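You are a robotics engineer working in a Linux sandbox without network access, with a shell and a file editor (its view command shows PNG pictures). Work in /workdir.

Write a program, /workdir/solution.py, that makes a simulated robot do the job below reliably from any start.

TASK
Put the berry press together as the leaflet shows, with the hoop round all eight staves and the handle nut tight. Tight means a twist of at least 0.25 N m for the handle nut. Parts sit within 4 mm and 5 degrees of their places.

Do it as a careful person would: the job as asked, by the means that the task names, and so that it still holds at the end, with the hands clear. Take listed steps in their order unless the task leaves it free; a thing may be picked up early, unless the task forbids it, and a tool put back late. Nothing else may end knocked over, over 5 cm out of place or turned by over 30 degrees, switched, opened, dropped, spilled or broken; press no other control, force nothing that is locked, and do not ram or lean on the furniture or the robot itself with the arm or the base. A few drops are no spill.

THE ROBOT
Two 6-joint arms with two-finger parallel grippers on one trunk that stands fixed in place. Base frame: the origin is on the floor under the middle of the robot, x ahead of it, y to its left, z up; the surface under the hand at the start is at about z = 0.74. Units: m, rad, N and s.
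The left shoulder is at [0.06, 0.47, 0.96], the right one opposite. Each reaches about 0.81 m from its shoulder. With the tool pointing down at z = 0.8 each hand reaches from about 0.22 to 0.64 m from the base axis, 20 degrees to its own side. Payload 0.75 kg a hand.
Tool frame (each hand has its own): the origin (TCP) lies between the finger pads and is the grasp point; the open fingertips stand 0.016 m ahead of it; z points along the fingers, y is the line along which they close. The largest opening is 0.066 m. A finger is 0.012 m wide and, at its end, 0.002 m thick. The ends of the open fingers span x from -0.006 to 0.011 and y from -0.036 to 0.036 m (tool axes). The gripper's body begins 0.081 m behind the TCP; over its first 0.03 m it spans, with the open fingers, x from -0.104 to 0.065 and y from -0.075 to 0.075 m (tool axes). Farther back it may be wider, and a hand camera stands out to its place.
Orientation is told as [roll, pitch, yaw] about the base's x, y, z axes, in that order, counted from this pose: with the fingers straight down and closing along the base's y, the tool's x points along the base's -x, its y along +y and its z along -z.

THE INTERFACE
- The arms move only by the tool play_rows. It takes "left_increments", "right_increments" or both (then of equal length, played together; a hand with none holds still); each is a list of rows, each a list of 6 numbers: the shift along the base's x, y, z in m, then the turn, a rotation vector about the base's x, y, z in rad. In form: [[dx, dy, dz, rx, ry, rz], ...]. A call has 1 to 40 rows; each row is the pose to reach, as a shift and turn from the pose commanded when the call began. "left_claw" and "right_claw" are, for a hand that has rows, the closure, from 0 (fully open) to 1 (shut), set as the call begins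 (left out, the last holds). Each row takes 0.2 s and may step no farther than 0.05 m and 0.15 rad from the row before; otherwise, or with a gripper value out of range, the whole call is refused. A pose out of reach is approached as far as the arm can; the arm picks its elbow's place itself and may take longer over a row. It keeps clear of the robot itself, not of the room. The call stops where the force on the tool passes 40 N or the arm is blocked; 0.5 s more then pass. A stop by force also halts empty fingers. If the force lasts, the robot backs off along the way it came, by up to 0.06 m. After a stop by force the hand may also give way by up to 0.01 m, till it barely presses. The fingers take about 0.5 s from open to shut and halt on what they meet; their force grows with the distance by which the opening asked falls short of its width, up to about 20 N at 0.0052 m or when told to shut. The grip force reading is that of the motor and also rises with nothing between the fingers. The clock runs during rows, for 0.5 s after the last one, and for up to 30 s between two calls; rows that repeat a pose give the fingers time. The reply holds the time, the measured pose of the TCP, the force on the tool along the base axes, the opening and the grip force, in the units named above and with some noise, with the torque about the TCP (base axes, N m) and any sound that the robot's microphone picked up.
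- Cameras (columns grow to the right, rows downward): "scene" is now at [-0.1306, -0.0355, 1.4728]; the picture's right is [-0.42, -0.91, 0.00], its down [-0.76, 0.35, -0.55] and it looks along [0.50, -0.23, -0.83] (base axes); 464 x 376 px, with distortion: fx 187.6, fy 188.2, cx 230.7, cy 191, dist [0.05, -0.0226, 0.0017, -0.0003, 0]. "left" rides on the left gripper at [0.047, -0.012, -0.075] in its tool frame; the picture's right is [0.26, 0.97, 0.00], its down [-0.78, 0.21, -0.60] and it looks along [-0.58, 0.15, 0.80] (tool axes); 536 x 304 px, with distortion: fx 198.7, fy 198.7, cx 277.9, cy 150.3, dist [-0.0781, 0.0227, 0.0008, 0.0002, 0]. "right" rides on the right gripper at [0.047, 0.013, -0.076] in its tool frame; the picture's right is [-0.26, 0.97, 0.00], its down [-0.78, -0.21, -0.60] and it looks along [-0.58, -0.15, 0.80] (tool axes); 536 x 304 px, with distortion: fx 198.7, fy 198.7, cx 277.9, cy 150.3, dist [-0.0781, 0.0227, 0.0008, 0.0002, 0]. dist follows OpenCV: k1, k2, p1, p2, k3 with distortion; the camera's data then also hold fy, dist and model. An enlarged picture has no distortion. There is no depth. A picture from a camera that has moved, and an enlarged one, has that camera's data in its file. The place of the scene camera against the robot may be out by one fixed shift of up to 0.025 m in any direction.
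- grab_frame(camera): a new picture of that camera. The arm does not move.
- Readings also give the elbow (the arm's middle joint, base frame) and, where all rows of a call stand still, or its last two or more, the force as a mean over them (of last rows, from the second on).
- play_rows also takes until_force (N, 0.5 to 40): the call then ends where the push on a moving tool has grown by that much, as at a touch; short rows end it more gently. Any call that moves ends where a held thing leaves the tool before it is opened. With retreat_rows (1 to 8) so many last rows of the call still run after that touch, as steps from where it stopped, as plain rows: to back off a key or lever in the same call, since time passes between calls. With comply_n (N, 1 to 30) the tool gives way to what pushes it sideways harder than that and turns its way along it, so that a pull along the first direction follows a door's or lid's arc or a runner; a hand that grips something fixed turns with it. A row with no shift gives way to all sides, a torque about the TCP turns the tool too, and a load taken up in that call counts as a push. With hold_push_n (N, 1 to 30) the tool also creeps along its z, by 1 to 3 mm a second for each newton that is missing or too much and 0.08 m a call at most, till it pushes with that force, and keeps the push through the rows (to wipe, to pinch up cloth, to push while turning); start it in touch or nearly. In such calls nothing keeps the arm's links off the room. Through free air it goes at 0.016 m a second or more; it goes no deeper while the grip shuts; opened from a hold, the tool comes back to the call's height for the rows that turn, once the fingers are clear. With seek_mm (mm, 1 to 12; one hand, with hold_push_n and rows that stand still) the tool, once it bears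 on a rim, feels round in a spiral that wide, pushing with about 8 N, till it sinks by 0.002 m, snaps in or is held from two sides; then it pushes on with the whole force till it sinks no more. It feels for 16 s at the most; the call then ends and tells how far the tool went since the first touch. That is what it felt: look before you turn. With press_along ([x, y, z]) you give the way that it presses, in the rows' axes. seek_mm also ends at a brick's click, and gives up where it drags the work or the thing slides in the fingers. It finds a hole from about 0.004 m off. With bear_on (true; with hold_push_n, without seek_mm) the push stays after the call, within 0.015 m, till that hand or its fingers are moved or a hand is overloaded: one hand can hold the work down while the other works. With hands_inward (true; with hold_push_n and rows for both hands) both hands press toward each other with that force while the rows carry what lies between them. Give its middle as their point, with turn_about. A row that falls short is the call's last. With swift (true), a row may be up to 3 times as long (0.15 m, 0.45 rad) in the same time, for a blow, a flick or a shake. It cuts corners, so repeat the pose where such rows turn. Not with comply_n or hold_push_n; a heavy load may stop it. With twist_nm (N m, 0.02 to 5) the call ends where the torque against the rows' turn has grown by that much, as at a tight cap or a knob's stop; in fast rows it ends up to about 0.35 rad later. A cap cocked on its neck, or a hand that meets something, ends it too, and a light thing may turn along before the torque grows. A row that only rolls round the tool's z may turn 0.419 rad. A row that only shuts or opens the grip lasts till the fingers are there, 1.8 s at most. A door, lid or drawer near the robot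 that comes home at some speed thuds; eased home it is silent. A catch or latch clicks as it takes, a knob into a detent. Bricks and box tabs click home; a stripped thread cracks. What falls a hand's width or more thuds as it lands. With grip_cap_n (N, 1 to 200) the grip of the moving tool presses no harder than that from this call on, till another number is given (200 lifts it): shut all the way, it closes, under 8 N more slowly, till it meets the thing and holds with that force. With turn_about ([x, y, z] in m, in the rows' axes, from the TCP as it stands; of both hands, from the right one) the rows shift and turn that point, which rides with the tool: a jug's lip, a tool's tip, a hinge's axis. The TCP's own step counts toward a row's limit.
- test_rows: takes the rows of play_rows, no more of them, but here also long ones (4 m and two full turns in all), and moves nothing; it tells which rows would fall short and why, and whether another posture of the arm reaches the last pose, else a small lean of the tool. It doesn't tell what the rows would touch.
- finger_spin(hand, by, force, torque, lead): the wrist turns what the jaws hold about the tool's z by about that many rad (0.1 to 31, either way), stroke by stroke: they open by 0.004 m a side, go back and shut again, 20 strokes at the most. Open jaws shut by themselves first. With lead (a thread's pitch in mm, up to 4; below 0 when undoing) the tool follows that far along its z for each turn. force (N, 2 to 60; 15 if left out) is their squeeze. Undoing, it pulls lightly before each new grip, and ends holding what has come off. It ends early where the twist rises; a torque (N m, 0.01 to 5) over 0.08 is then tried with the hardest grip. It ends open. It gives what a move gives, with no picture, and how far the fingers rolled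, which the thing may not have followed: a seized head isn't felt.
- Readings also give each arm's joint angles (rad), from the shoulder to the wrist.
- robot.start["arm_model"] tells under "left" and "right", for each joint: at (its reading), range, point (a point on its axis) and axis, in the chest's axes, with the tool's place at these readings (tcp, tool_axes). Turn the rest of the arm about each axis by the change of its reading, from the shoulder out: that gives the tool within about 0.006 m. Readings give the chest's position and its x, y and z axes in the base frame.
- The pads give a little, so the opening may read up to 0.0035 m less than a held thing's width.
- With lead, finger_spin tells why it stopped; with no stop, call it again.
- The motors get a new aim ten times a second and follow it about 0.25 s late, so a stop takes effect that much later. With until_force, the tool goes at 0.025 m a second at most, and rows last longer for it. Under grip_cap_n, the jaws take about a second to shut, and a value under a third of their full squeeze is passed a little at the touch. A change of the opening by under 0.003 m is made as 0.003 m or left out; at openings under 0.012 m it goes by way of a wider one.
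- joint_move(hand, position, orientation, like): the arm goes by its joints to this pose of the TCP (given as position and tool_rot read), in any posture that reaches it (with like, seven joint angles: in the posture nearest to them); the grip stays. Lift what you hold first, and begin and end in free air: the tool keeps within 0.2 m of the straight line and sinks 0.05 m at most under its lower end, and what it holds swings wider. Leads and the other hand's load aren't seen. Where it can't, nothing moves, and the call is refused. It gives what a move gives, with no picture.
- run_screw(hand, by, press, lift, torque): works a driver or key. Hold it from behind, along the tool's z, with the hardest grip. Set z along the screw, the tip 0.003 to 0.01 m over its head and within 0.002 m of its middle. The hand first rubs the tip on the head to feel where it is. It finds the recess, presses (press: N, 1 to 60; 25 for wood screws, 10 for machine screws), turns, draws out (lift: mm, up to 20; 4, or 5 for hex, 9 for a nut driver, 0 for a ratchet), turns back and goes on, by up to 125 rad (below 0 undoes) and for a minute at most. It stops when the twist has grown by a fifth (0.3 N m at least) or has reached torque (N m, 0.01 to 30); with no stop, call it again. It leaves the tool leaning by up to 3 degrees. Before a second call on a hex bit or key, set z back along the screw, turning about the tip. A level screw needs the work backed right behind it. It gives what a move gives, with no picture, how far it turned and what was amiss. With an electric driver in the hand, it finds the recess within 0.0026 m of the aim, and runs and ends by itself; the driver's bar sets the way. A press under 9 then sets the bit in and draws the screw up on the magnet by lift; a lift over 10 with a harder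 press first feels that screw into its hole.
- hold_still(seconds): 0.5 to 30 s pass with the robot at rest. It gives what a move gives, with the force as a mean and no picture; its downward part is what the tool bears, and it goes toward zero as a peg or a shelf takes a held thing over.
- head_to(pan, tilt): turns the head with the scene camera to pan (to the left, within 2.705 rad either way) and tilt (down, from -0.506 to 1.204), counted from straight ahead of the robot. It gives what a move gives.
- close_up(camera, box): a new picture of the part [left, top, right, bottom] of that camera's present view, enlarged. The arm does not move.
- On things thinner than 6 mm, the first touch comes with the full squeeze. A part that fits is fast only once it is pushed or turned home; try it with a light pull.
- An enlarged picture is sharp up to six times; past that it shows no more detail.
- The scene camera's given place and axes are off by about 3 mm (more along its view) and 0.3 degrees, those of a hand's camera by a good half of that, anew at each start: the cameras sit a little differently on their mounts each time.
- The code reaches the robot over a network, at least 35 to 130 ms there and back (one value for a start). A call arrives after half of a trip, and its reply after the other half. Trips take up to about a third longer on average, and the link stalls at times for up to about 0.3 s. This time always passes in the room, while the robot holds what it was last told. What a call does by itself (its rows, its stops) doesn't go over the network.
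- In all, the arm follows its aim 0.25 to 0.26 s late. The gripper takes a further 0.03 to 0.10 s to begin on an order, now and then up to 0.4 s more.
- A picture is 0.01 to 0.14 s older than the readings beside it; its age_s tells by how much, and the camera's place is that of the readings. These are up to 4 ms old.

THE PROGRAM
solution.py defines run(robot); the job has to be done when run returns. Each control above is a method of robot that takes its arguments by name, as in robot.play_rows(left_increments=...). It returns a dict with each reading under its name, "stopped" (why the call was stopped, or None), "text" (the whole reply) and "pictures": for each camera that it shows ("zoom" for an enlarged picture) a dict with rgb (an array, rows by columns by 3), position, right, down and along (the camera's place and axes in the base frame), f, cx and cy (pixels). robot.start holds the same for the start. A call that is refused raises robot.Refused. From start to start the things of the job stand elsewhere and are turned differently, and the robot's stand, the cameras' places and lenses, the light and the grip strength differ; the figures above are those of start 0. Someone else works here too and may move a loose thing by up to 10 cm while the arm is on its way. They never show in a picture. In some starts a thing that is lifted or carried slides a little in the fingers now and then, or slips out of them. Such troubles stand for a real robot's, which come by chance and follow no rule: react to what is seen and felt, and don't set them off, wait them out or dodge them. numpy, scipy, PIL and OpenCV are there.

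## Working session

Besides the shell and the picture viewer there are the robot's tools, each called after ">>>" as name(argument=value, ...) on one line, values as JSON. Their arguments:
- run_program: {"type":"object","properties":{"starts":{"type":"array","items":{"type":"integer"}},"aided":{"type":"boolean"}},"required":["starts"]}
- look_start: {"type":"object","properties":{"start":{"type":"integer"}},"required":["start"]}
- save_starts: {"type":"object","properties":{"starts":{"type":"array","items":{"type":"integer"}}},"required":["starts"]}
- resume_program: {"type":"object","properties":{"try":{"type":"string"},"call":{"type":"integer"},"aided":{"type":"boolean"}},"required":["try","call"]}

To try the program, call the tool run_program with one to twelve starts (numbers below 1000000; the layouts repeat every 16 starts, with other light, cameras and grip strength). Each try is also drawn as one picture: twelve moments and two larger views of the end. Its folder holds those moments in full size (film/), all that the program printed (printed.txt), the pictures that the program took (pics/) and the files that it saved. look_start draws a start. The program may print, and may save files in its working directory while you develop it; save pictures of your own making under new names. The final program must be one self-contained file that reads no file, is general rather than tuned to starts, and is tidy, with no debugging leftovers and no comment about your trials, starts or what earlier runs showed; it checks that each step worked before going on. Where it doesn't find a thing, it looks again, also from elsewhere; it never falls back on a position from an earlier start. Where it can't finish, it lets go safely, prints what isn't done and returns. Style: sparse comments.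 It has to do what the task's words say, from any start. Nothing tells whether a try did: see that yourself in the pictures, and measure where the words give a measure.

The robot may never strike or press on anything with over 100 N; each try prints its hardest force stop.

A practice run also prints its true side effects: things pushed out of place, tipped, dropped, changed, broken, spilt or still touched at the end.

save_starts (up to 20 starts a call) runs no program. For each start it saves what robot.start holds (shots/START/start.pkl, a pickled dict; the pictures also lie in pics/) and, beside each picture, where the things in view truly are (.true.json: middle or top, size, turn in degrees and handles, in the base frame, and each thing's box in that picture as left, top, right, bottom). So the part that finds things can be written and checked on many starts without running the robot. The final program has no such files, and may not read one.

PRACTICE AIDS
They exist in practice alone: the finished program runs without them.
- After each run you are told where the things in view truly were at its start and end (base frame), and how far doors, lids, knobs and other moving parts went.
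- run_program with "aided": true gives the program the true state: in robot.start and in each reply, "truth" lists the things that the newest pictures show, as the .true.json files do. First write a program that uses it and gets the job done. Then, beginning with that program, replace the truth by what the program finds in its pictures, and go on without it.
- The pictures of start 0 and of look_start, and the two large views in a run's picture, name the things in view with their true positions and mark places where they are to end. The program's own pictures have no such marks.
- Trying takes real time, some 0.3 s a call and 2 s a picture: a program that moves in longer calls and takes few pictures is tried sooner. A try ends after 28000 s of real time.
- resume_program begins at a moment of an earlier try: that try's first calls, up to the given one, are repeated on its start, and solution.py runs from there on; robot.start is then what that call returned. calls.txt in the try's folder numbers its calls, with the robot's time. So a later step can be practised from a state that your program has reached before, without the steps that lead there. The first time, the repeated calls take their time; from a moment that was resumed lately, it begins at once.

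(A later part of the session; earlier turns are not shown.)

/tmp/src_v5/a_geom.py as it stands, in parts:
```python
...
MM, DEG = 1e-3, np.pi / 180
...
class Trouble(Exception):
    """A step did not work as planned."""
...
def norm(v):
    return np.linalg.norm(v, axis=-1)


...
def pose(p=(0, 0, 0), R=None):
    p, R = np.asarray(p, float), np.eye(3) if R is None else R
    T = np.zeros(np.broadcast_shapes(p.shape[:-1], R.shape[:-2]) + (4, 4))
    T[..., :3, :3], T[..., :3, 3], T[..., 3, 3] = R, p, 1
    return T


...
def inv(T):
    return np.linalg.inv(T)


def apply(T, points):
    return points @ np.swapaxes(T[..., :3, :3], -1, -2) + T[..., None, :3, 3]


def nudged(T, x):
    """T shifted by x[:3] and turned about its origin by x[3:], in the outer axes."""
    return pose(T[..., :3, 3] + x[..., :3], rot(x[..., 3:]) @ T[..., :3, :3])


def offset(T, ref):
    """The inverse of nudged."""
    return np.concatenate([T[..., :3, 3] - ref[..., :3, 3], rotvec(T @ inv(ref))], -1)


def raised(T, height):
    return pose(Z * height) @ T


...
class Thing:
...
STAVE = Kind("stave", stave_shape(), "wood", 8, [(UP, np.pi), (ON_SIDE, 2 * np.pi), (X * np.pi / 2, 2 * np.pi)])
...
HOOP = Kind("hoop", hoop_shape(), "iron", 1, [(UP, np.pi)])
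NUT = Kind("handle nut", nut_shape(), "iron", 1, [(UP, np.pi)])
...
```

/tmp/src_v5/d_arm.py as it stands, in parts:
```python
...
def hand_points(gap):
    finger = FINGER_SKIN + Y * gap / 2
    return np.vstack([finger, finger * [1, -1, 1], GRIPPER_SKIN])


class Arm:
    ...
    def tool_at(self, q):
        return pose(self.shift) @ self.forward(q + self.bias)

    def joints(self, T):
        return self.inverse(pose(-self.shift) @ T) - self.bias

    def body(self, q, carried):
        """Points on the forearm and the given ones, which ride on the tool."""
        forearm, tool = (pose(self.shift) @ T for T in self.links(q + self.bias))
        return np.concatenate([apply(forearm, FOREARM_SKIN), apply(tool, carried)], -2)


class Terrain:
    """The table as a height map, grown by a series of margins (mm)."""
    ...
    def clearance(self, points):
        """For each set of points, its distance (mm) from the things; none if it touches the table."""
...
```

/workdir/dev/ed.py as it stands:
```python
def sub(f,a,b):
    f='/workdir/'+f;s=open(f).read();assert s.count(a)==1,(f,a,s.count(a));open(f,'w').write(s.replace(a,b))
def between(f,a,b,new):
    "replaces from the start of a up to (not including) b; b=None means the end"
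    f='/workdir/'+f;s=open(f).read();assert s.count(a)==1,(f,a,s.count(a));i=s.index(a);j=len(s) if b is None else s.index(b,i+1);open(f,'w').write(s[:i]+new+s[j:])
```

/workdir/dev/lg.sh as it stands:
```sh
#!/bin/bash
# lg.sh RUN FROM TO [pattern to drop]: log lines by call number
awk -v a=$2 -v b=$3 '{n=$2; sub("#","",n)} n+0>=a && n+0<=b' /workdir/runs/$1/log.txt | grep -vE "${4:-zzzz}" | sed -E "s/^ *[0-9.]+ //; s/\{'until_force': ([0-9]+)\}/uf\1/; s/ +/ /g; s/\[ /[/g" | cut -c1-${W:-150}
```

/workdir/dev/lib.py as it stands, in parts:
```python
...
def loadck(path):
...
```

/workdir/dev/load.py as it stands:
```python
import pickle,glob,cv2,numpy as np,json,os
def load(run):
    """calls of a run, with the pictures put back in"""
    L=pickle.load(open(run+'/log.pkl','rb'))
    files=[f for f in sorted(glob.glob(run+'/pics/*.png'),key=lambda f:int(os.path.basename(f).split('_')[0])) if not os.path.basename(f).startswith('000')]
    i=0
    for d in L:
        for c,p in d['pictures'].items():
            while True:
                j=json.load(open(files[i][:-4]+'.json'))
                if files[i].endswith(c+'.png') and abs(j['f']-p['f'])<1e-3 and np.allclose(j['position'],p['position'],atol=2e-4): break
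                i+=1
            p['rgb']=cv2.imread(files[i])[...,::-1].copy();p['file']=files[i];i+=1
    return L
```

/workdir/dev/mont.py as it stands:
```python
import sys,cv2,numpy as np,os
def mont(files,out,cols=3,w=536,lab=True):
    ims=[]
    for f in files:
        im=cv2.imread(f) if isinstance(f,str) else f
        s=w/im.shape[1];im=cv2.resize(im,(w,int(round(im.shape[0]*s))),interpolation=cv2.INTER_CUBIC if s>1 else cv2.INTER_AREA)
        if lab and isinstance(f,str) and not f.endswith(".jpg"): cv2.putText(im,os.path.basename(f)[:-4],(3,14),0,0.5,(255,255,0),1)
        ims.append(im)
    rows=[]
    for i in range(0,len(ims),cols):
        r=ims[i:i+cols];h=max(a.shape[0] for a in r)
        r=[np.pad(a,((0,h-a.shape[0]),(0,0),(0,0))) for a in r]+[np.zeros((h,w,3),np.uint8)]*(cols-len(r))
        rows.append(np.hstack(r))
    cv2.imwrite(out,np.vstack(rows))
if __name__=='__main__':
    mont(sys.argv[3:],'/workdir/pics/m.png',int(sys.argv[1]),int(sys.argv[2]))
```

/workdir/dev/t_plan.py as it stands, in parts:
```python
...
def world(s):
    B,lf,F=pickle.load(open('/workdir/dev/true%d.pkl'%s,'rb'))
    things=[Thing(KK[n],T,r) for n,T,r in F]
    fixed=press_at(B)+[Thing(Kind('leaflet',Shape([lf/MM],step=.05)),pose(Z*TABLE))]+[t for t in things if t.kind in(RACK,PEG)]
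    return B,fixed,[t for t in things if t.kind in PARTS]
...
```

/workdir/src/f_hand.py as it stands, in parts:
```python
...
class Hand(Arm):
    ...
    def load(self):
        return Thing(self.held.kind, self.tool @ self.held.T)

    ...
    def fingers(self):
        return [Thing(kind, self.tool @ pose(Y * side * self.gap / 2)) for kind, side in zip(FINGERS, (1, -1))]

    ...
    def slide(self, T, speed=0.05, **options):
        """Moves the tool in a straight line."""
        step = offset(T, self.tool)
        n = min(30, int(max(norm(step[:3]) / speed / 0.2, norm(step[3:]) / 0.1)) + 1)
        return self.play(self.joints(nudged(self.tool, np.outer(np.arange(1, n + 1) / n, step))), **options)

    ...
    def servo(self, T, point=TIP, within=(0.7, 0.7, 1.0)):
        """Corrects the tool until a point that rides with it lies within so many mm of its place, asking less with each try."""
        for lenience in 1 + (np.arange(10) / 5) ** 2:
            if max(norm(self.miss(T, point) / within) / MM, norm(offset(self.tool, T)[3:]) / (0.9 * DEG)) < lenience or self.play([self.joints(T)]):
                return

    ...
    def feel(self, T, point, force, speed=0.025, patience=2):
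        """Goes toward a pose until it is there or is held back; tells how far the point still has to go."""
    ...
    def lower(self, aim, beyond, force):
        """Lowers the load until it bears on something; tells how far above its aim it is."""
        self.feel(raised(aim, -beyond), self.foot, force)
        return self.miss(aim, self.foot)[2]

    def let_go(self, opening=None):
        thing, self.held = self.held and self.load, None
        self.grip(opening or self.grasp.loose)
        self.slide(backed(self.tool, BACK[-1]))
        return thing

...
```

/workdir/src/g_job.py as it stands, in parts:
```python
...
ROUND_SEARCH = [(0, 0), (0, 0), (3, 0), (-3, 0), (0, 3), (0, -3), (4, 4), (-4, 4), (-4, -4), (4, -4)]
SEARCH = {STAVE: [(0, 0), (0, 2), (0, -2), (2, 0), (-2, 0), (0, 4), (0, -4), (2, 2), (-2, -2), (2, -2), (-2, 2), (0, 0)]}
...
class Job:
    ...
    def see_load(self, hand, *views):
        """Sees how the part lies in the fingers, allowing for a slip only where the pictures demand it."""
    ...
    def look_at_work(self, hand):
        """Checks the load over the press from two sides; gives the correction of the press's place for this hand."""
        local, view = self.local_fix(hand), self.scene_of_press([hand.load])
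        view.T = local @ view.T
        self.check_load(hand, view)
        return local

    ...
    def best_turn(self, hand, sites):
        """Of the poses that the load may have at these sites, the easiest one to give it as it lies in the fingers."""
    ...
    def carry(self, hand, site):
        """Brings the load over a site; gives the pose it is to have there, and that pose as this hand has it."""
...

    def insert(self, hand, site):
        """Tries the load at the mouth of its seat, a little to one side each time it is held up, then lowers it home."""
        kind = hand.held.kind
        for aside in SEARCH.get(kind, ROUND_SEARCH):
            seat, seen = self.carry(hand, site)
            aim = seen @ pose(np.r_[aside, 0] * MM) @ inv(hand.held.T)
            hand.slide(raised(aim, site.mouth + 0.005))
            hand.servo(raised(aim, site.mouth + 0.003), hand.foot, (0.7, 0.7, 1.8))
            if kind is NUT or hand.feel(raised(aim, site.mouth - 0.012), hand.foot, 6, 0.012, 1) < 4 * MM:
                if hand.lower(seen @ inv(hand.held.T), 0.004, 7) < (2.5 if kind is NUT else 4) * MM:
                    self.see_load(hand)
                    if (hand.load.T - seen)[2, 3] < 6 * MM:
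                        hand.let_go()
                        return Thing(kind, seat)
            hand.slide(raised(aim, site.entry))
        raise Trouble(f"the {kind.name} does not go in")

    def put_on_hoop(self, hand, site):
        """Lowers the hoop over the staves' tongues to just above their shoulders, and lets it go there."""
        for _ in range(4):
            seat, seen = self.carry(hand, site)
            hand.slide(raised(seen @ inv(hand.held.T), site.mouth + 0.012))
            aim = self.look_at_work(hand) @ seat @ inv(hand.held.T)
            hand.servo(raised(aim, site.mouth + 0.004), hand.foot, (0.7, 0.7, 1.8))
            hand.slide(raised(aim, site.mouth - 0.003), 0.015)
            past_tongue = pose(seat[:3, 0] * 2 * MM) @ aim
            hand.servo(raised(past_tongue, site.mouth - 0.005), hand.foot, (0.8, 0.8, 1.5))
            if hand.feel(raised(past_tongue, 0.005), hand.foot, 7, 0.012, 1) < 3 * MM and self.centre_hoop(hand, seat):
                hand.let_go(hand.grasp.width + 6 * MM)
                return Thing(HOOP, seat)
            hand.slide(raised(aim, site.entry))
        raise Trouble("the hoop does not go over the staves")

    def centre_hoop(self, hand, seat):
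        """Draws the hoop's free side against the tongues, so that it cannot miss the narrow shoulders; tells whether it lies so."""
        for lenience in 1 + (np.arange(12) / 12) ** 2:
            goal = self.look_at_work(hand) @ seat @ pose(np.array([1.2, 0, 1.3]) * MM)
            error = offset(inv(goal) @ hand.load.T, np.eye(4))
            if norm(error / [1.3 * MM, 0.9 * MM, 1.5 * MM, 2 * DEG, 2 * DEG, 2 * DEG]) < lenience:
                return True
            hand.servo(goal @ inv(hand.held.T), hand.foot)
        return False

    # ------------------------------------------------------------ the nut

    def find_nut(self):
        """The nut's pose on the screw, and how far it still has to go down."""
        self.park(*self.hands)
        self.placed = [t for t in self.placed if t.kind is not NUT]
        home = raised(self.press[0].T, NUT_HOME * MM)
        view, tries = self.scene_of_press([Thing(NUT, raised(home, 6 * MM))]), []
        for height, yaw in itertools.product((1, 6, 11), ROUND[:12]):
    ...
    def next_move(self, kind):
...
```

```bash
cd /workdir; cp -r src /tmp/src_v6; cat dev/ed.py; cat > /tmp/e1.py <<'E'
import sys; sys.path.insert(0,'/workdir/dev')
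from ed import *
f='src/g_job.py'
between(f,'    def insert(self, hand, site):','    # ------------------------------------------------------------ the nut','''    def insert(self, hand, site):
        """Tries the load at the mouth of its seat, a little to one side each time it is held up, then lowers it home.

        A stave goes to the outer wall of its pocket, which leaves the hoop more of its shoulder to rest on."""
        kind = hand.held.kind
        outward = site.T[:3, 0] * 1.8 * MM * (kind is STAVE)
        for aside in SEARCH.get(kind, ROUND_SEARCH):
            seat, seen = self.carry(hand, site)
            aim = seen @ pose(np.r_[aside, 0] * MM) @ inv(hand.held.T)
            hand.slide(raised(aim, site.mouth + 0.005))
            hand.servo(raised(aim, site.mouth + 0.003), hand.foot, (0.7, 0.7, 1.8))
            if kind is NUT or hand.feel(raised(aim, site.mouth - 0.012), hand.foot, 6, 0.012, 1) < 4 * MM:
                if hand.lower(pose(outward) @ seen @ inv(hand.held.T), 0.004, 7) < (2.5 if kind is NUT else 4) * MM:
                    self.see_load(hand)
                    if (hand.load.T - seen)[2, 3] < 6 * MM:
                        hand.let_go()
                        return Thing(kind, pose(outward / 3) @ seat)
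            hand.slide(raised(aim, site.entry))
        raise Trouble(f"the {kind.name} does not go in")

    def put_on_hoop(self, hand, site):
        """Lowers the hoop over the staves' tongues and lets it go once it is centred on their narrow shoulders."""
        def sighted_aim():
            """The mean of the sightings since the hoop last moved in the fingers."""
            aims.append(self.look_at_work(hand) @ seat @ inv(hand.held.T))
            apart = offset(np.array(aims) @ hand.held.T, aims[-1] @ hand.held.T)
            alike = norm(apart * [1, 1, 0.7, 0.07, 0.07, 0.07]) < 2.5 * MM
            return nudged(aims[-1] @ hand.held.T, apart[alike].mean(0)) @ inv(hand.held.T)

        for _ in range(4):
            seat, seen = self.carry(hand, site)
            aims = [seen @ inv(hand.held.T)]
            hand.slide(raised(aims[0], site.mouth + 0.012))
            aim = sighted_aim()
            hand.servo(raised(aim, site.mouth + 0.004), hand.foot, (0.7, 0.7, 1.8))
            hand.slide(raised(aim, site.mouth - 0.003), 0.015)
            past_tongue = pose(seat[:3, 0] * 2 * MM) @ aim
            hand.servo(raised(past_tongue, site.mouth - 0.005), hand.foot, (0.8, 0.8, 1.5))
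            if hand.feel(raised(past_tongue, 0.006), hand.foot, 7, 0.012, 1) < 3 * MM and hand.ease_down(sighted_aim()):
                hand.let_go(hand.grasp.width + 6 * MM)
                return Thing(HOOP, seat)
            hand.slide(raised(aim, site.entry))
        raise Trouble("the hoop does not go over the staves")

''')
f='src/f_hand.py'
sub(f,'''    def let_go(self, opening=None):''','''    def ease_down(self, aim):
        """Brings the load to its aim from just above, starting over rather than dragging it; tells whether it got there."""
        for lenience in 1 + (np.arange(14) / 11) ** 2:
            self.servo(raised(aim, 5 * MM), self.foot, (0.7, 0.7, 1.5))
            for height in (2.5, 0.8, 0.8, 0.8):
                self.slide(raised(aim, height * MM))
                miss = self.miss(aim, self.foot) / MM
                if miss[2] < 3 and norm(miss[:2]) > 0.7 * lenience:
                    break
                if miss[2] < 1.8:
                    return True
        return False

    def let_go(self, opening=None):''')
E
python3 /tmp/e1.py
W=190 dev/lg.sh 029_start38 880 1010 'play' | head -70
```

```text
def sub(f,a,b):
    f='/workdir/'+f;s=open(f).read();assert s.count(a)==1,(f,a,s.count(a));open(f,'w').write(s.replace(a,b))
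def between(f,a,b,new):
    "replaces from the start of a up to (not including) b; b=None means the end"
    f='/workdir/'+f;s=open(f).read();assert s.count(a)==1,(f,a,s.count(a));i=s.index(a);j=len(s) if b is None else s.index(b,i+1);open(f,'w').write(s[:i]+new+s[j:])
#885 load sup 0.79 seen 74 [-0.4 0.1 0.2] [-0. -0.2 0. ] truth [1.4 2.2 -1.7]
#888 press sup 0.74 seen 556 [0.4 -0. 0.9] [-0. -0.2 0. ]
#889 press(scene) sup 0.80 seen 1227 [-0.1 -0.3 0.9] [-0.1 0. 0.1]
#890 load sup 0.79 seen 151 [0.1 -0.1 -0.2] [-0.1 -0.1 0. ] truth [-1. 0.8 0. ]
#896 feel left 0.6 [0.6 -0.2 0.6]
#901 feel left 3.1 [1.5 0.9 3. ]
#901 lower [1.5 0.9 -1. ]
#903 load sup 0.72 seen 26 [0.3 0.2 -0.1] [-0.1 0. 0. ] truth [-0.3 0.1 -0.5]
#907 press sup 0.71 seen 839 [0.6 -0.7 0.7] [-0.3 -0.1 -0. ]
#907 SITS spacer True sup 0.53 seen 96 [0.3 1.1 0.1] [-0.1 0.1 -0.1]
#907 placed spacer truth [-1.3 -1. -0.5]
#907 PICK thrust head right at [303.1 -501.9 748. ] rest 0 w 36 tilt 24 skew 0 cost 0.6 to [448.3 -128.7 909.5] None real 1517
#911 refit thrust head [300.2 -499.8 748. ] score 0.93 shown 1.00 [-2.9 2.1] rise 3.4 yaw -3.9
#916 creep [1.1 -0.4 -0.1]
#916 refit thrust head [299.9 -499.9 748. ] score 0.91 shown 0.97 [-0.2 -0.1] rise 2.0 yaw 1.1
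#927 load sup 0.90 seen 91 [1.2 0.1 0.5] [0. 0.2 0.1] truth [-3.1 2.1 2.1]
#928 TROUBLE the right arm was stopped on its way: stopped in row 12 (right hand): the held thing left the tool; the commanded pose is now the measured one
#928 FREE [(None, 65.7), ('thrust head', 0.0)]
#949 found thrust head [296.7 -426.2 748. ] rest 1 score 0.95
#949 TROUBLE no thrust head is within reach
#949 FREE [(None, 65.7), (None, 6.1)]
#967 TROUBLE no thrust head is within reach
#967 FREE [(None, 65.7), (None, 6.1)]
#985 TROUBLE no thrust head is within reach
#985 FREE [(None, 65.7), (None, 6.1)]
#1003 TROUBLE no thrust head is within reach
#1003 FREE [(None, 65.7), (None, 6.1)]
```

```bash
cd /workdir/runs; for d in 021* 022* 023* 029*; do n=$(grep -c " PICK " $d/log.txt); echo "$d picks $n: $(grep -h TROUBLE $d/log.txt | sed 's/.*#\([0-9]*\) TROUBLE/\1/' | cut -c1-75 | awk '{k=$0; sub(/^[0-9]* /,"",k); if(!(k in s)){s[k]=$1}; c[k]++} END{for(k in c) printf "[%s x%d @%s] ", k, c[k], s[k]}' | sed 's/the right arm was stopped on its way: stopped//; s/the left arm was stopped on its way: stopped//' | cut -c1-420)"; done
```

```text
021_start0 picks 15: [the stave cannot be set down as it is held x24 @460] [the fingers met something on their way x2 @371] 
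021_start11 picks 14: [the stave is not where it was x4 @609] [the stave does not go in x1 @263] [no stave is to be seen x16 @651] 
021_start3 picks 22: [the fingers met something on their way x5 @325] 
021_start4 picks 16: [the stave is not where it was x4 @264] [the fingers met something on their way x2 @388] [no stave is to be seen x15 @558] 
021_start5 picks 24: [the pressing disc does not go in x7 @753] [the stave does not go in x1 @465] [the pressing disc is not where it was x1 @1238] [the pressing disc cannot be set down as it is held x14 @1681] [the fingers met something on their way x3 @243] 
021_start8 picks 27: [the right arm fell short x1 @1129] [the stave does not go in x2 @234] [the spacer is not where it was x1 @878] [the fingers met something on their way x5 @691] 
022_start8 picks 0: 
023_start16 picks 0: 
023_start17 picks 0: 
023_start18 picks 0: 
023_start19 picks 20: [the spacer is not where it was x1 @528] [the fingers met something on their way x1 @399] [ in row 18 (right hand): t x1 @702] 
023_start20 picks 0: 
023_start21 picks 1: 
023_start22 picks 19: [the pressing disc does not go in x2 @832] [the fingers met something on their way x2 @385] 
023_start23 picks 20: [the brass ring has been moved x1 @682] [the fingers met something on their way x1 @186] 
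023_start24 picks 0: 
023_start25 picks 27: [ in row 25 (right hand): t x1 @983] [the fingers missed their grip x3 @439] [there is no room for the fingers at the stave x1 @566] [the fingers met something on their way x2 @728] 
023_start26 picks 21: [the fingers met something on their way x1 @518] 
023_start27 picks 18: [the hoop is not where it was x1 @556] [the fingers met something on their way x1 @659] [no handle nut is within reach x10 @836] 
029_start32 picks 16: [the sleeve slipped out of the fingers x1 @104] [the hoop did not stay in its seat x1 @713] [no hoop is to be seen x9 @762] 
029_start34 picks 22: [the spacer is not where it was x1 @784] [there is no room for the fingers at the spacer x1 @122] 
029_start36 picks 26: [no free way for the arm x5 @580] [ in row 4 (left hand): the x1 @1121] [the left arm fell short x1 @1389] 
029_start38 picks 22: [ in row 12 (right hand): t x1 @928] [the right arm fell short x1 @230] [no thrust head is within reach x9 @949] [the right arm cannot reach there x2 @231] 
029_start40 picks 22: [the spacer is not where it was x1 @695] 
029_start43 picks 19: [the spacer is not where it was x1 @733] 
029_start47 picks 20: 
```

```bash
cd /workdir; for a in "023_start19 690 740" "023_start25 970 1010" "029_start32 90 130" "029_start36 1105 1150"; do echo "== $a"; W=170 dev/lg.sh $a 'play|refit|press|creep|feel|lower|SITS' | head -9; done; cat runs/029_start38/calls.txt | sed -n '925,930p' | cut -c1-200
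```

```text
== 023_start19 690 740
#690 load sup 0.88 seen 125 [1.1 -0.2 1. ] [0.1 -0. -0.4] truth [0.1 -0.5 0.5]
#692 placed handle nut truth [-0.4 -0.1 0. ]
#694 NUT sup 0.95 [([0.445, -0.35, 0.958], 45.0, 0)]
#694 gap 11.52 yaw 45
#694 CRANK 2020
#702 TROUBLE the right arm was stopped on its way: stopped in row 18 (right hand): the force on the tool passed its limit at 40 N (the readings are from after the stop); 
#702 FREE [(None, 49.2), (None, 0.0)]
#720 NUT sup 0.96 [([0.445, -0.35, 0.955], -142.0, 0)]
#720 gap 8.51 yaw 38
== 023_start25 970 1010
#970 placed handle nut truth [-0.7 0.3 0. ]
#972 NUT sup 0.93 [([0.495, -0.2, 0.958], 1.0, 0)]
#972 gap 10.77 yaw 1
#972 CRANK 1885
#983 TROUBLE the right arm was stopped on its way: stopped in row 25 (right hand): the force on the tool passed its limit at 40 N (the readings are from after the stop); 
#983 FREE [(None, 21.8), (None, 0.0)]
#1001 NUT sup 0.92 [([0.495, -0.2, 0.949], -141.0, 0)]
#1001 gap 2.18 yaw 39
#1001 CRANK 338
== 029_start32 90 130
#104 TROUBLE the sleeve slipped out of the fingers
#104 FREE [(None, 66.0), ('sleeve', 0.0)]
#125 found stave [394.6 223.4 790. ] rest 0 score 0.94
#125 found stave [456.1 184.2 746. ] rest 1 score 0.94
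#125 found sleeve [389. 108.9 756.9] rest 1 score 0.95
#125 found spacer [504.6 209.8 749. ] rest 0 score 0.92
#125 PICK sleeve left at [389. 108.9 756.9] rest 1 w 34 tilt 15 skew 0 cost 9.4 to [410.3 -17.5 756.9] 1 real 222
== 029_start36 1105 1150
#1120 load sup 0.89 seen 113 [-0.9 -0.3 0.2] [0.1 0.3 -0.1] truth [2.1 0.6 0.2]
#1121 TROUBLE the left arm was stopped on its way: stopped in row 4 (left hand): the held thing left the tool; the commanded pose is now the measured one
#1121 FREE [('spacer', 0.0), (None, 51.8)]
#1142 found spacer [411.8 177.1 749. ] rest 0 score 0.94
#1142 PICK spacer left at [411.8 177.1 749. ] rest 0 w 54 tilt 40 skew 0 cost 2.2 to [485.7 -10.1 873.5] None real 1979
925 1173.3 s play_rows
926 1174.4 s hold_still
927 1174.5 s close_up
928 1178.6 s play_rows
929 1179.9 s hold_still
930 1181.3 s play_rows
```

```bash
cd /workdir; W=200 dev/lg.sh 029_start38 215 262 'xxx' | head -40; echo; W=200 dev/lg.sh 029_start36 555 720 'play|refit|press|creep|feel|lower|SITS' | head -40
```

```text
#215 play r 1 err [1.5 -0.3 0.3] [0.2 -0.2 0.1] q 1.47 0.81 F [7.4 12.8 -2.4] gap 22.0 
#217 refit stave [283.7 97.7 790. ] score 0.92 shown 0.82 [2.8 1. ] rise -0.5 yaw -0.1
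#217 refit stave [305.1 184.1 790. ] score 0.96 shown 0.68 [3.5 2.4] rise -0.5 yaw 0.8
#218 play r 4 err [-1. -2.2 3. ] [0.3 -0. -0. ] q 1.43 0.77 F [-5.4 -11.5 2.2] gap 22.0 
#219 play r 1 err [0.5 0.3 -1.1] [-0.2 -0.1 -0.1] q 1.41 0.77 F [-5.9 -11.3 1.1] gap 22.0 
#221 refit stave [283.8 97.6 790. ] score 0.90 shown 0.80 [0.1 -0. ] rise -0.6 yaw -0.1
#222 play r 1 p err [-0.1 0.8 -0.4] [-0.2 -0.2 0. ] q 1.39 0.76 F [-3.9 -8.3 2.3] gap 22.0 
#223 play r 1 p err [-0.2 1.5 0. ] [0.4 0. 0.2] q 1.38 0.75 F [-6.2 -10.4 3.1] gap 22.0 
#224 play r 1 p err [0.2 0.9 -0.2] [-0. -0. 0.2] q 1.37 0.74 F [-6.6 -12. 1.1] gap 22.0 
#225 play r 3 err [-0.1 0.4 0.2] [0. -0. -0.1] q 1.37 0.74 F [-3.4 -9.3 2. ] gap 4.9 
#226 play r 4 err [0.2 0.4 -7.5] [-0.7 0.4 0. ] q 1.33 0.80 F [0.1 -1.8 -5.5] gap 4.9 
#228 load sup 0.90 seen 110 [-1. 0.8 0.5] [-0.4 -0.3 0.1] truth [3.1 1.4 -1.3]
#229 play r 15 m err [2.3 2.3 6.7] [-2.2 -1.2 0.9] q 0.69 1.56 F [-11.1 -18. -5.7] gap 4.9 
#230 ! play_rows right hand out of reach, approached as far as the arm can: row 10 (row 10: the arm is stretched; short by 0.006 m and 0.07 rad)
#230 play r 15 mFalse err [-9.7 19.9 71.6] [-3.8 8.4 13.4] q 0.29 1.90 F [-4.9 -7.9 0.1] gap 4.9 
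#230 TROUBLE the right arm fell short
#230 FREE [(None, 49.8), ('stave', 4.9)]
#231 TROUBLE the right arm cannot reach there
#231 FREE [(None, 49.8), ('stave', 4.9)]
#232 TROUBLE the right arm cannot reach there
#232 FREE [(None, 49.8), ('stave', 4.9)]
#234 play r 19 m err [2.8 0.5 8.1] [1.3 0.1 -1.6] q 1.60 1.90 F [6. 0. 5.8] gap 4.9 
#235 play r 19 mFalse err [-6.1 -0.4 3.3] [-0.3 3.1 -0. ] q 1.65 1.29 F [1.4 -0.2 3. ] gap 4.9 
#236 play r 1 p err [-0.4 0.3 -1.7] [-0.1 0.6 0.1] q 1.71 1.22 F [11.2 1.7 -3.1] gap 4.9 
#237 play r 11 u5 p err [-8.9 1.1 22. ] [0. 0.6 0.3] q 1.72 1.17 F [8.6 2.2 -3.1] gap 4.9 STOP
#238 play r 5 u5 p err [-11.2 0.4 14.7] [-0.1 1.5 0.5] q 1.72 1.17 F [2.9 -0.4 -3.6] gap 4.9 STOP
#239 play r 4 u5 p err [-9.3 0.9 14.4] [0.1 1.3 0.3] q 1.72 1.16 F [0.2 -0.6 -0.2] gap 4.9 STOP
#240 play r 1 p err [0.3 0.7 1.4] [0.3 0.4 0.2] q 1.69 1.16 F [-10.2 -0.7 6.6] gap 4.9 
#241 play r 3 u5 p err [-1.1 1.4 14. ] [0.4 0.4 0.1] q 1.69 1.16 F [-2.4 -0.7 0.7] gap 4.9 STOP
#242 play r 1 p err [1. 1.8 2.9] [0.2 -0. -0.1] q 1.70 1.15 F [8.9 1.9 2.6] gap 4.9 
#243 play r 1 p err [0.9 1.7 3.2] [0.3 -0.5 0.4] q 1.70 1.15 F [2.3 1.3 9.6] gap 4.9 
#243 feel left 13.4 [-0.4 2. 13.6]
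#243 lower [-0.4 2. 1.6]
#244 play r 3 err [-6.1 -2.3 -2.6] [-0.3 1.4 0.7] q 1.70 1.17 F [-1.5 0.3 1.7] gap 22.0 
#245 play r 7 err [0.7 0.9 -1.6] [-0. 0.3 -0.3] q 1.62 1.32 F [-2.1 1.1 -6. ] gap 22.0 
#246 play r 18 mFalse err [1.6 -0.9 4.2] [-1.2 1.8 0.6] q 1.61 1.91 F [1.5 1. -3.9] gap 22.0 

#557 load sup 0.86 seen 55 [-0. 0.2 0. ] [-0.1 0.1 -0.1] truth [-0.5 -0.7 2.7]
#561 placed stave truth [-0.8 -0.1 -0.5]
#561 PICK stave left at [662.4 33.8 790. ] rest 0 w 33 tilt 64 skew 0 cost 11.1 to [445. 31.2 775.5] None real 921
#579 load sup 0.93 seen 85 [1.7 0.3 1.4] [-0.1 0.7 -0.3] truth [0.2 -1.8 -0.3]
#580 TROUBLE no free way for the arm
#580 FREE [('stave', 31.9), (None, 14.0)]
#610 PICK stave left at [340.8 58.1 790. ] rest 0 w 6 tilt 24 skew 0 cost 3.4 to [444.4 -50.8 775.5] None real 998
#625 load sup 0.88 seen 130 [-0.9 -0.3 0.6] [-0.3 -0.2 0.1] truth [-0.2 0.8 0.4]
#625 TROUBLE no free way for the arm
#625 FREE [('stave', 4.9), (None, 14.0)]
#652 PICK stave left at [560.3 115.9 790. ] rest 0 w 6 tilt 35 skew 0 cost 3.2 to [444.4 -50.8 775.5] None real 1056
#672 load sup 0.80 seen 111 [-0.7 -0.4 0.2] [-0.1 -0.1 0.1] truth [0.3 -1.2 0.3]
#672 TROUBLE no free way for the arm
#672 FREE [('stave', 4.9), (None, 14.0)]
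#702 PICK stave left at [560.9 119.4 790. ] rest 0 w 6 tilt 35 skew 0 cost 6.2 to [444.4 -50.8 775.5] None real 1118
#718 load sup 0.81 seen 111 [-0.6 -0.4 0.4] [-0.1 -0.1 0. ] truth [0.4 -1.6 -0. ]
#718 TROUBLE no free way for the arm
#718 FREE [('stave', 4.9), (None, 14.0)]
```

```bash
cd /workdir/dev; export OMP_NUM_THREADS=1 OPENBLAS_NUM_THREADS=1; ls ../runs/029_start36/ck* | tr '\n' ' ' | sed 's/..\/runs\/029_start36\///g'; echo; ls ../runs/029_start38/ck* | tr '\n' ' '| sed 's/..\/runs\/029_start38\///g'; echo; W=200 ./lg.sh 029_start38 200 216 'play|refit' ;  W=200 ./lg.sh 029_start36 720 1400 'play|refit|press|creep|feel|lower|SITS|load' | cut -c1-150 | head -40; cat > t_r36.py <<'E'
from lib import *
job=loadck('029_start36/ck0610.pkl'); V=pickle.load(open('/workdir/runs/029_start36/views.pkl','rb'))
v=[x for x in V if x['call']==625][0]; hand=job.hands[0]
hand.q=hand.joints(v['tool']); hand.held=Thing(STAVE,v['held'][1]); hand.gap=v['gap']
m=job.next_move(STAVE); hand.grasp=m.grasp; job.loose.remove(m.source.thing)
site=m.target; place=job.best_turn(hand,[site])[1]; goal=hand.joints(raised(place@inv(hand.held.T),site.entry))
print(hand.q,goal,site.T[:3,3],site.entry)
ter=Terrain(job.things); load=apply(hand.held.T,STAVE.shape.points[::2])
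print('hand',ter.clearance(hand.body(goal,hand_points(hand.gap))),'load',ter.clearance(apply(hand.tool_at(goal),load)))
for t in job.things: print(t.kind.name,t.centre/MM,Terrain([t]).clearance(hand.body(goal,hand_points(hand.gap))),Terrain([t]).clearance(apply(hand.tool_at(goal),load))) if t in job.placed+job.press+job.fixed else 0
E
python3 t_r36.py
```

```text
ck0081.pkl ck0179.pkl ck0218.pkl ck0256.pkl ck0298.pkl ck0327.pkl ck0397.pkl ck0436.pkl ck0470.pkl ck0561.pkl ck0610.pkl ck0652.pkl ck0702.pkl ck0745.pkl ck0790.pkl ck0827.pkl ck0919.pkl ck0950.pkl ck1005.pkl ck1053.pkl ck1103.pkl ck1142.pkl ck1182.pkl ck1250.pkl ck1296.pkl ck1339.pkl ck1381.pkl ck1410.pkl ck1426.pkl ck1444.pkl ck1468.pkl ck1487.pkl 
ck0082.pkl ck0112.pkl ck0154.pkl ck0184.pkl ck0212.pkl ck0263.pkl ck0305.pkl ck0350.pkl ck0387.pkl ck0418.pkl ck0477.pkl ck0519.pkl ck0563.pkl ck0592.pkl ck0632.pkl ck0671.pkl ck0726.pkl ck0760.pkl ck0791.pkl ck0835.pkl ck0866.pkl ck0907.pkl ck0949.pkl ck0967.pkl ck0985.pkl ck1003.pkl ck1021.pkl ck1039.pkl ck1057.pkl ck1075.pkl ck1093.pkl 
#200 load sup 0.94 seen 86 [0.1 0. 0.2] [0.1 0.1 0.2] truth [-0.5 2.4 -0.4]
#203 load sup 0.96 seen 86 [-0.4 -0. 0.2] [0.1 0.2 0. ] truth [-2.8 0.3 1. ]
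#210 feel left 6.7 [2.3 -0.4 6.6]
#210 lower [2.3 -0.4 -0.4]
#212 PICK stave right at [280.9 96.7 790. ] rest 0 w 6 tilt 35 skew 0 cost 2.3 to [489.7 -88.1 775.5] None real 399
#745 PICK stave left at [562.4 120. 790. ] rest 0 w 6 tilt 24 skew 0 cost 6.4 to [444.4 -50.8 775.5] None real 1181
#763 TROUBLE no free way for the arm
#763 FREE [('stave', 4.9), (None, 14.0)]
#790 PICK stave left at [560.3 117.4 790. ] rest 0 w 6 tilt 14 skew 0 cost 8.6 to [300. 0. 740.] 0 real 1252
#827 PICK stave right at [300.3 -1.4 790. ] rest 0 w 6 tilt 24 skew 0 cost 3.1 to [445. 31.2 775.5] None real 1322
#919 placed stave truth [-0. 0.2 -0.5]
#919 PICK stave left at [753.2 156.2 790. ] rest 0 w 6 tilt 76 skew -13 cost 19.2 to [300. 0. 740.] 0 real 1481
#950 PICK stave right at [300.9 -1.8 790. ] rest 0 w 33 tilt 14 skew 0 cost 4.9 to [444.4 -50.8 775.5] None real 1554
#1005 placed stave truth [-0.7 0.2 -0.5]
#1005 PICK hoop right at [600.6 -348.8 748. ] rest 0 w 34 tilt 28 skew 0 cost 2.4 to [485.7 -10.1 855.5] None real 1661
#1051 placed hoop truth [-0.3 -0.1 -0.5]
#1053 HOOP truth [-0.3 -0.1 -0.5] [([0.495, 0.0, 0.864], 90.0, 0)] [0, 0, 0, 0, 0, 0, 0, 1]
#1103 PICK spacer left at [416.8 168.8 749. ] rest 0 w 54 tilt 35 skew 0 cost 2.0 to [485.7 -10.1 873.5] None real 1902
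#1121 TROUBLE the left arm was stopped on its way: stopped in row 4 (left hand): the held thing left the tool; the commanded pose is now the measured 
#1121 FREE [('spacer', 0.0), (None, 51.8)]
#1142 found spacer [411.8 177.1 749. ] rest 0 score 0.94
#1142 PICK spacer left at [411.8 177.1 749. ] rest 0 w 54 tilt 40 skew 0 cost 2.2 to [485.7 -10.1 873.5] None real 1979
#1182 placed spacer truth [-0.3 -1.1 -0.5]
#1182 PICK spacer left at [413.2 293.3 749. ] rest 0 w 54 tilt 35 skew 0 cost 2.2 to [485.7 -10.1 891.5] None real 2099
#1250 placed spacer truth [0.7 -1.1 -0.5]
#1250 PICK thrust head right at [321.5 -337.9 748. ] rest 0 w 36 tilt 35 skew 0 cost 1.0 to [485.7 -10.1 909.5] None real 2290
#1296 placed thrust head truth [-0.3 0.9 -0.5]
#1296 PICK brass ring right at [475. -407.9 744. ] rest 0 w 32 tilt 35 skew 0 cost 5.8 to [485.7 -10.1 925.5] None real 2438
#1339 placed brass ring truth [0.7 0.9 -0.5]
#1339 PICK handle nut right at [476.3 -181.7 752. ] rest 0 w 34 tilt 35 skew 0 cost 1.0 to [485.7 -10.1 946. ] None real 2583
#1381 placed handle nut truth [-0.3 -0.1 0. ]
#1383 NUT sup 0.93 [([0.495, 0.0, 0.958], 45.0, 0)]
#1383 gap 11.31 yaw 45
#1383 CRANK 1982
#1389 TROUBLE the left arm fell short
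#1389 FREE [(None, 0.0), (None, 41.8)]
[-1.    0.4   1.74  0.28  0.7  -0.71] [-0.91  0.87  0.74  0.02  1.15 -0.14] [ 0.44 -0.05  0.78] 0.0395
hand 15.003799051673553 load 3.0
base [483.39 -10.09 768.  ] 28.0 18.999999999999957
screw [485.74 -10.11 870.  ] 15.003799051673553 28.0
leaflet [ 780.   -194.11  890.  ] 28.0 28.0
rack [519.77 290.18 754.35] 28.0 28.0
peg [ 418.33 -416.68  746.25] 28.0 28.0
sleeve [485.74 -10.11 810.5 ] 28.0 28.0
stave [543.73 -10.56 825.5 ] 28.0 28.0
stave [486.19  47.89 825.5 ] 28.0 28.0
stave [527.07  30.59 825.5 ] 28.0 28.0
stave [526.43 -51.44 825.5 ] 28.0 28.0
stave [427.74  -9.66 825.5 ] 24.059584729507662 3.0
stave [485.29 -68.11 825.5 ] 24.059584729507662 3.0
```

```bash
cd /workdir; export OMP_NUM_THREADS=1 OPENBLAS_NUM_THREADS=1; W=200 dev/lg.sh 029_start36 1383 1400 'refit|press|creep|feel|lower|SITS|load' | cut -c1-190 | head -16; grep -n "CRANK\|NUT\|gap [0-9.]* yaw\|TWIST\|tight" runs/029_start36/log.txt | cut -c1-100 | tail -22; cat dev/t_plan.py
```

```text
#1383 NUT sup 0.93 [([0.495, 0.0, 0.958], 45.0, 0)]
#1383 gap 11.31 yaw 45
#1383 CRANK 1982
#1384 play l 16 mFalse err [-3.6 0.4 -12.3] [1. 0.7 -0.1] q 1.45 0.57 F [-8.2 8.9 -1.6] gap 0.0 
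#1385 play l 1 err [1.7 0.8 0.7] [-0.1 0.3 0.2] q 1.47 0.52 F [-0.5 -1.3 3.7] gap 0.0 
#1386 play l 1 p err [1.1 1.4 -0.6] [0.1 -0.3 0. ] q 1.49 0.48 F [0.8 -0.7 4.3] gap 0.0 
#1387 play l 1 p err [0.5 1.4 0. ] [-0.4 0.1 0.3] q 1.51 0.46 F [0.5 -0.6 4.2] gap 0.0 
#1388 play l 1 p err [0. 1. -2.6] [0.1 -0.2 -0. ] q 1.53 0.43 F [1.5 0.4 3.9] gap 0.0 
#1389 play l 26 m err [52.5 48.2 -4.8] [0.8 -0.9 5.5] q 1.24 0.54 F [20.2 -0.9 1.5] gap 0.0 
#1389 TROUBLE the left arm fell short
#1389 FREE [(None, 0.0), (None, 41.8)]
#1391 play l 3 err [3.3 2.8 0.1] [-0.3 -0.2 0.7] q 1.25 0.53 F [8.7 -5.9 1.1] gap 5.4 
#1392 play l 4 err [-4.8 -6.3 -4.3] [0.2 0.2 -0.4] q 1.37 0.54 F [10.2 -10.2 -1.1] gap 5.9 
#1393 play l 18 mFalse err [1.1 -0.2 19.2] [-0.6 -1.6 0.1] q 1.57 1.91 F [6.6 -0.6 5.2] gap 5.9 
1295:1624.0 #1383 NUT sup 0.93 [([0.495, 0.0, 0.958], 45.0, 0)]
1296:1624.0 #1383   gap 11.31 yaw 45
1297:1624.0 #1383 CRANK 1982
1310:1647.4 #1411 NUT sup 0.94 [([0.495, 0.0, 0.957], 6.0, 0)]
1311:1647.4 #1411   gap 11.06 yaw 5
1312:1647.4 #1411 CRANK 1937
1330:1716.1 #1428 NUT sup 0.94 [([0.495, 0.0, 0.947], -103.0, 0)]
1331:1716.1 #1428   gap 0.79 yaw 77
1332:1716.1 #1428 TWIST
1348:1740.4 #1444   tight False
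1351:1744.8 #1446 NUT sup 0.92 [([0.495, 0.0, 0.947], 174.0, 0)]
1352:1744.8 #1446   gap 0.45 yaw -6
1353:1744.8 #1446 TWIST
1375:1775.3 #1468   tight False
1378:1779.5 #1470 NUT sup 0.96 [([0.495, 0.0, 0.946], 77.0, 0)]
1380:1779.5 #1470 TWIST
1397:1803.2 #1487   tight False
1400:1807.5 #1489 NUT sup 0.92 [([0.495, 0.0, 0.946], 3.0, 0)]
1402:1807.5 #1489 TWIST
1419:1830.9 #1505   tight True
from lib import *
from multiprocessing import Pool
cv2.setNumThreads(1)
def world(s):
    B,lf,F=pickle.load(open('/workdir/dev/true%d.pkl'%s,'rb'))
    things=[Thing(KK[n],T,r) for n,T,r in F]
    fixed=press_at(B)+[Thing(Kind('leaflet',Shape([lf/MM],step=.05)),pose(Z*TABLE))]+[t for t in things if t.kind in(RACK,PEG)]
    return B,fixed,[t for t in things if t.kind in PARTS]
def desc(m):
    return '%s w%.0f tilt %.0f skew %d from %s rest %s to %s %s'%(m.arm.name[0],m.grasp.width*1e3,np.degrees(np.arccos(min(1,-(m.source.T@m.turn@m.grasp.T)[2,2]))),m.source.skew,m.source.thing.centre[:2],m.source.rest,m.target.T[:2,3],m.target.rest)
def one(s):
    B,fixed,loose=world(s%16);job=Job.__new__(Job);job.hands=[Arm('left'),Arm('right')];job.press,job.fixed,job.placed,job.loose=fixed[:2],fixed[2:],[],loose
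    if s>=16:
        r=np.random.default_rng(s)
        for h in job.hands: h.bias=r.normal(0,[1.1,.45,.55,3,1.5,2.6])*DEG
    job.area=np.zeros((0,2));job.note([]);job.doubts=[];job.steps=leaflet_steps(B);out='start %d B %s\n'%(s,B[:2,3]);t0=time.time();nm=0
    def do(m,seats):
        k=m.source.thing.kind;loose.remove(m.source.thing)
        if m.target.rest is None: job.placed.append(Thing(k,raised(m.target.T,-.015*(k is HOOP))));seats.remove(m.target if k is not NUT else seats[0])
        else: loose.append(Thing(k,m.target.T,m.target.rest))
    for kind,seats in job.steps:
        for _ in range(5*(kind is STAVE and not job.placed[1:])):
            m=job.early_move()
            if not m: break
            nm+=1;out+='  early %s %s\n'%(m.source.thing.kind.name,desc(m));do(m,[])
        for _ in range(16):
            if not seats: break
            try: m=job.next_move(kind)
            except Trouble as e:
                out+='  FAIL %s %s\n'%(e,[(t.centre[:2].round(2),t.rest) for t in loose if t.kind is kind]);job.placed+=[Thing(kind,x.T) for x in seats];seats.clear();break
            nm+=1;k=m.source.thing.kind
            if m.cost>LIM: out+='  %s%s %.1f %s\n'%('' if k is kind else 'CLEAR ',k.name,m.cost,desc(m))
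            do(m,seats)
        else: out+='  LOOP\n';break
    return out+'  moves %d time %.0f'%(nm,time.time()-t0)
LIM=float(__import__('os').environ.get('LIM',14))
if __name__=='__main__':
    for m in Pool(2).imap(one,[int(a) for a in sys.argv[1:]] or range(16)): print(m,flush=True)
```

```bash
cd /workdir; sed -n '1387,1392p' runs/029_start36/calls.txt; sed -n '1308,1330p' runs/029_start36/log.txt | cut -c1-170; ls runs/029_start36 | grep -v "^v\|^ck"; ls runs/029_start36/v13[89]* runs/029_start36/v14[01]*
```

```text
1387 1632.1 s play_rows
1388 1633.0 s play_rows
1389 1638.8 s play_rows
1390 1640.0 s hold_still
1391 1641.4 s play_rows
1392 1642.9 s play_rows
1647.4 #1393      play l 18 mFalse err [ 1.1 -0.2 19.2] [-0.6 -1.6  0.1] q 1.57 1.91 F [ 6.6 -0.6  5.2]  gap 5.9 
1647.4 #1411   press(scene) sup 0.83 seen 1264 [-0.2 -0.2  1. ] [-0.1 -0.   0.2]
1647.4 #1411 NUT sup 0.94 [([0.495, 0.0, 0.957], 6.0, 0)]
1647.4 #1411   gap 11.06 yaw 5
1647.4 #1411 CRANK 1937
1659.1 #1412      play l 16 mFalse err [ -4.2   0.6 -16.5] [ 1.2  1.1 -0.2] q 1.41 0.58 F [-7.6  6.1 -0.2]  gap 0.0 
1660.0 #1413      play l 1  err [1.8 1.4 0.8] [-0.2 -0.2  0.2] q 1.43 0.53 F [ 0.5 -0.8  4.3]  gap 0.0 
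1660.8 #1414      play l 1  err [ 1.3  1.4 -0.8] [ 0.1 -0.1  0.1] q 1.43 0.53 F [-4.7  5.5  0.9]  gap 0.0 
1661.7 #1415      play l 1 p err [-1.2 -0.4  1.5] [ 0.1  0.4 -0. ] q 1.44 0.52 F [ 0.9 -0.8  4.8]  gap 0.0 
1662.6 #1416      play l 1 p err [-0.2 -0.5  0.1] [-0.  -0.1 -0.2] q 1.46 0.49 F [ 1.1 -2.3  4.4]  gap 0.0 
1663.4 #1417      play l 1 p err [ 0.5  1.1 -0.3] [-0.  -0.   0.2] q 1.47 0.46 F [ 2.3 -0.3  3.6]  gap 0.0 
1669.3 #1418      play l 26 m err [11.3  2.6 10.7] [-0.9 -1.1  0.7] q 1.38 0.48 F [ 11.1 -10.9   3.8]  gap 0.0 
1675.2 #1419      play l 26 m err [13.5  9.   4.1] [-0.3 -0.7  1.1] q 1.02 0.63 F [ 6.8 -4.5  0.6]  gap 0.0 
1681.0 #1420      play l 26 m err [-5.  -3.  -3.6] [ 0.2  0.4 -0.2] q 1.26 0.54 F [-13.2   9.4  -1.8]  gap 0.0 
1686.9 #1421      play l 26 m err [ 2.4 -8.6 14.6] [-1.4 -1.7 -0.3] q 1.50 0.41 F [ 11.1 -14.9   2.4]  gap 0.0 
1692.6 #1422      play l 25 m err [12.8  3.8 10.7] [-0.7 -1.3  0.7] q 1.18 0.56 F [ 12.  -10.2   4.9]  gap 0.0 
1698.2 #1423      play l 25 m err [ 5.3  7.  -2.8] [0.3 0.1 0.5] q 1.11 0.60 F [-11.6  13.1  -0.8]  gap 0.0 
1703.9 #1424      play l 25 m err [-3.7 -6.4  5.8] [-0.7 -0.5 -0.6] q 1.51 0.42 F [-7.1  2.6  2.5]  gap 0.0 
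1709.6 #1425      play l 25 mFalse err [10.2  4.4 10.1] [-0.8 -0.8  0.8] q 1.12 0.58 F [-10.3  12.    4.6]  gap 0.0 
1711.2 #1426      play l 5  err [ -2.7  -1.5 -20.1] [ 1.5  1.2 -0.1] q 1.03 0.70 F [ 1.3 -1.4 -4.7]  gap 0.0 
1716.1 #1427      play l 20 mFalse err [-2.8 -1.4 23.3] [-0.6 -1.8 -0.3] q 1.57 1.92 F [ 6.4 -0.9  5.6]  gap 0.0 
1716.1 #1428   press(scene) sup 0.83 seen 1265 [-0.3 -0.2  1. ] [-0.1 -0.   0.2]
1716.1 #1428 NUT sup 0.94 [([0.495, 0.0, 0.947], -103.0, 0)]
calls.txt
film
film.png
loads.pkl
log.txt
pics
printed.txt
solution.py
runs/029_start36/v1381_press.jpg
runs/029_start36/v1383_nut.jpg
runs/029_start36/v1383_press.jpg
runs/029_start36/v1410_overview.jpg
runs/029_start36/v1411_nut.jpg
runs/029_start36/v1411_press.jpg
```

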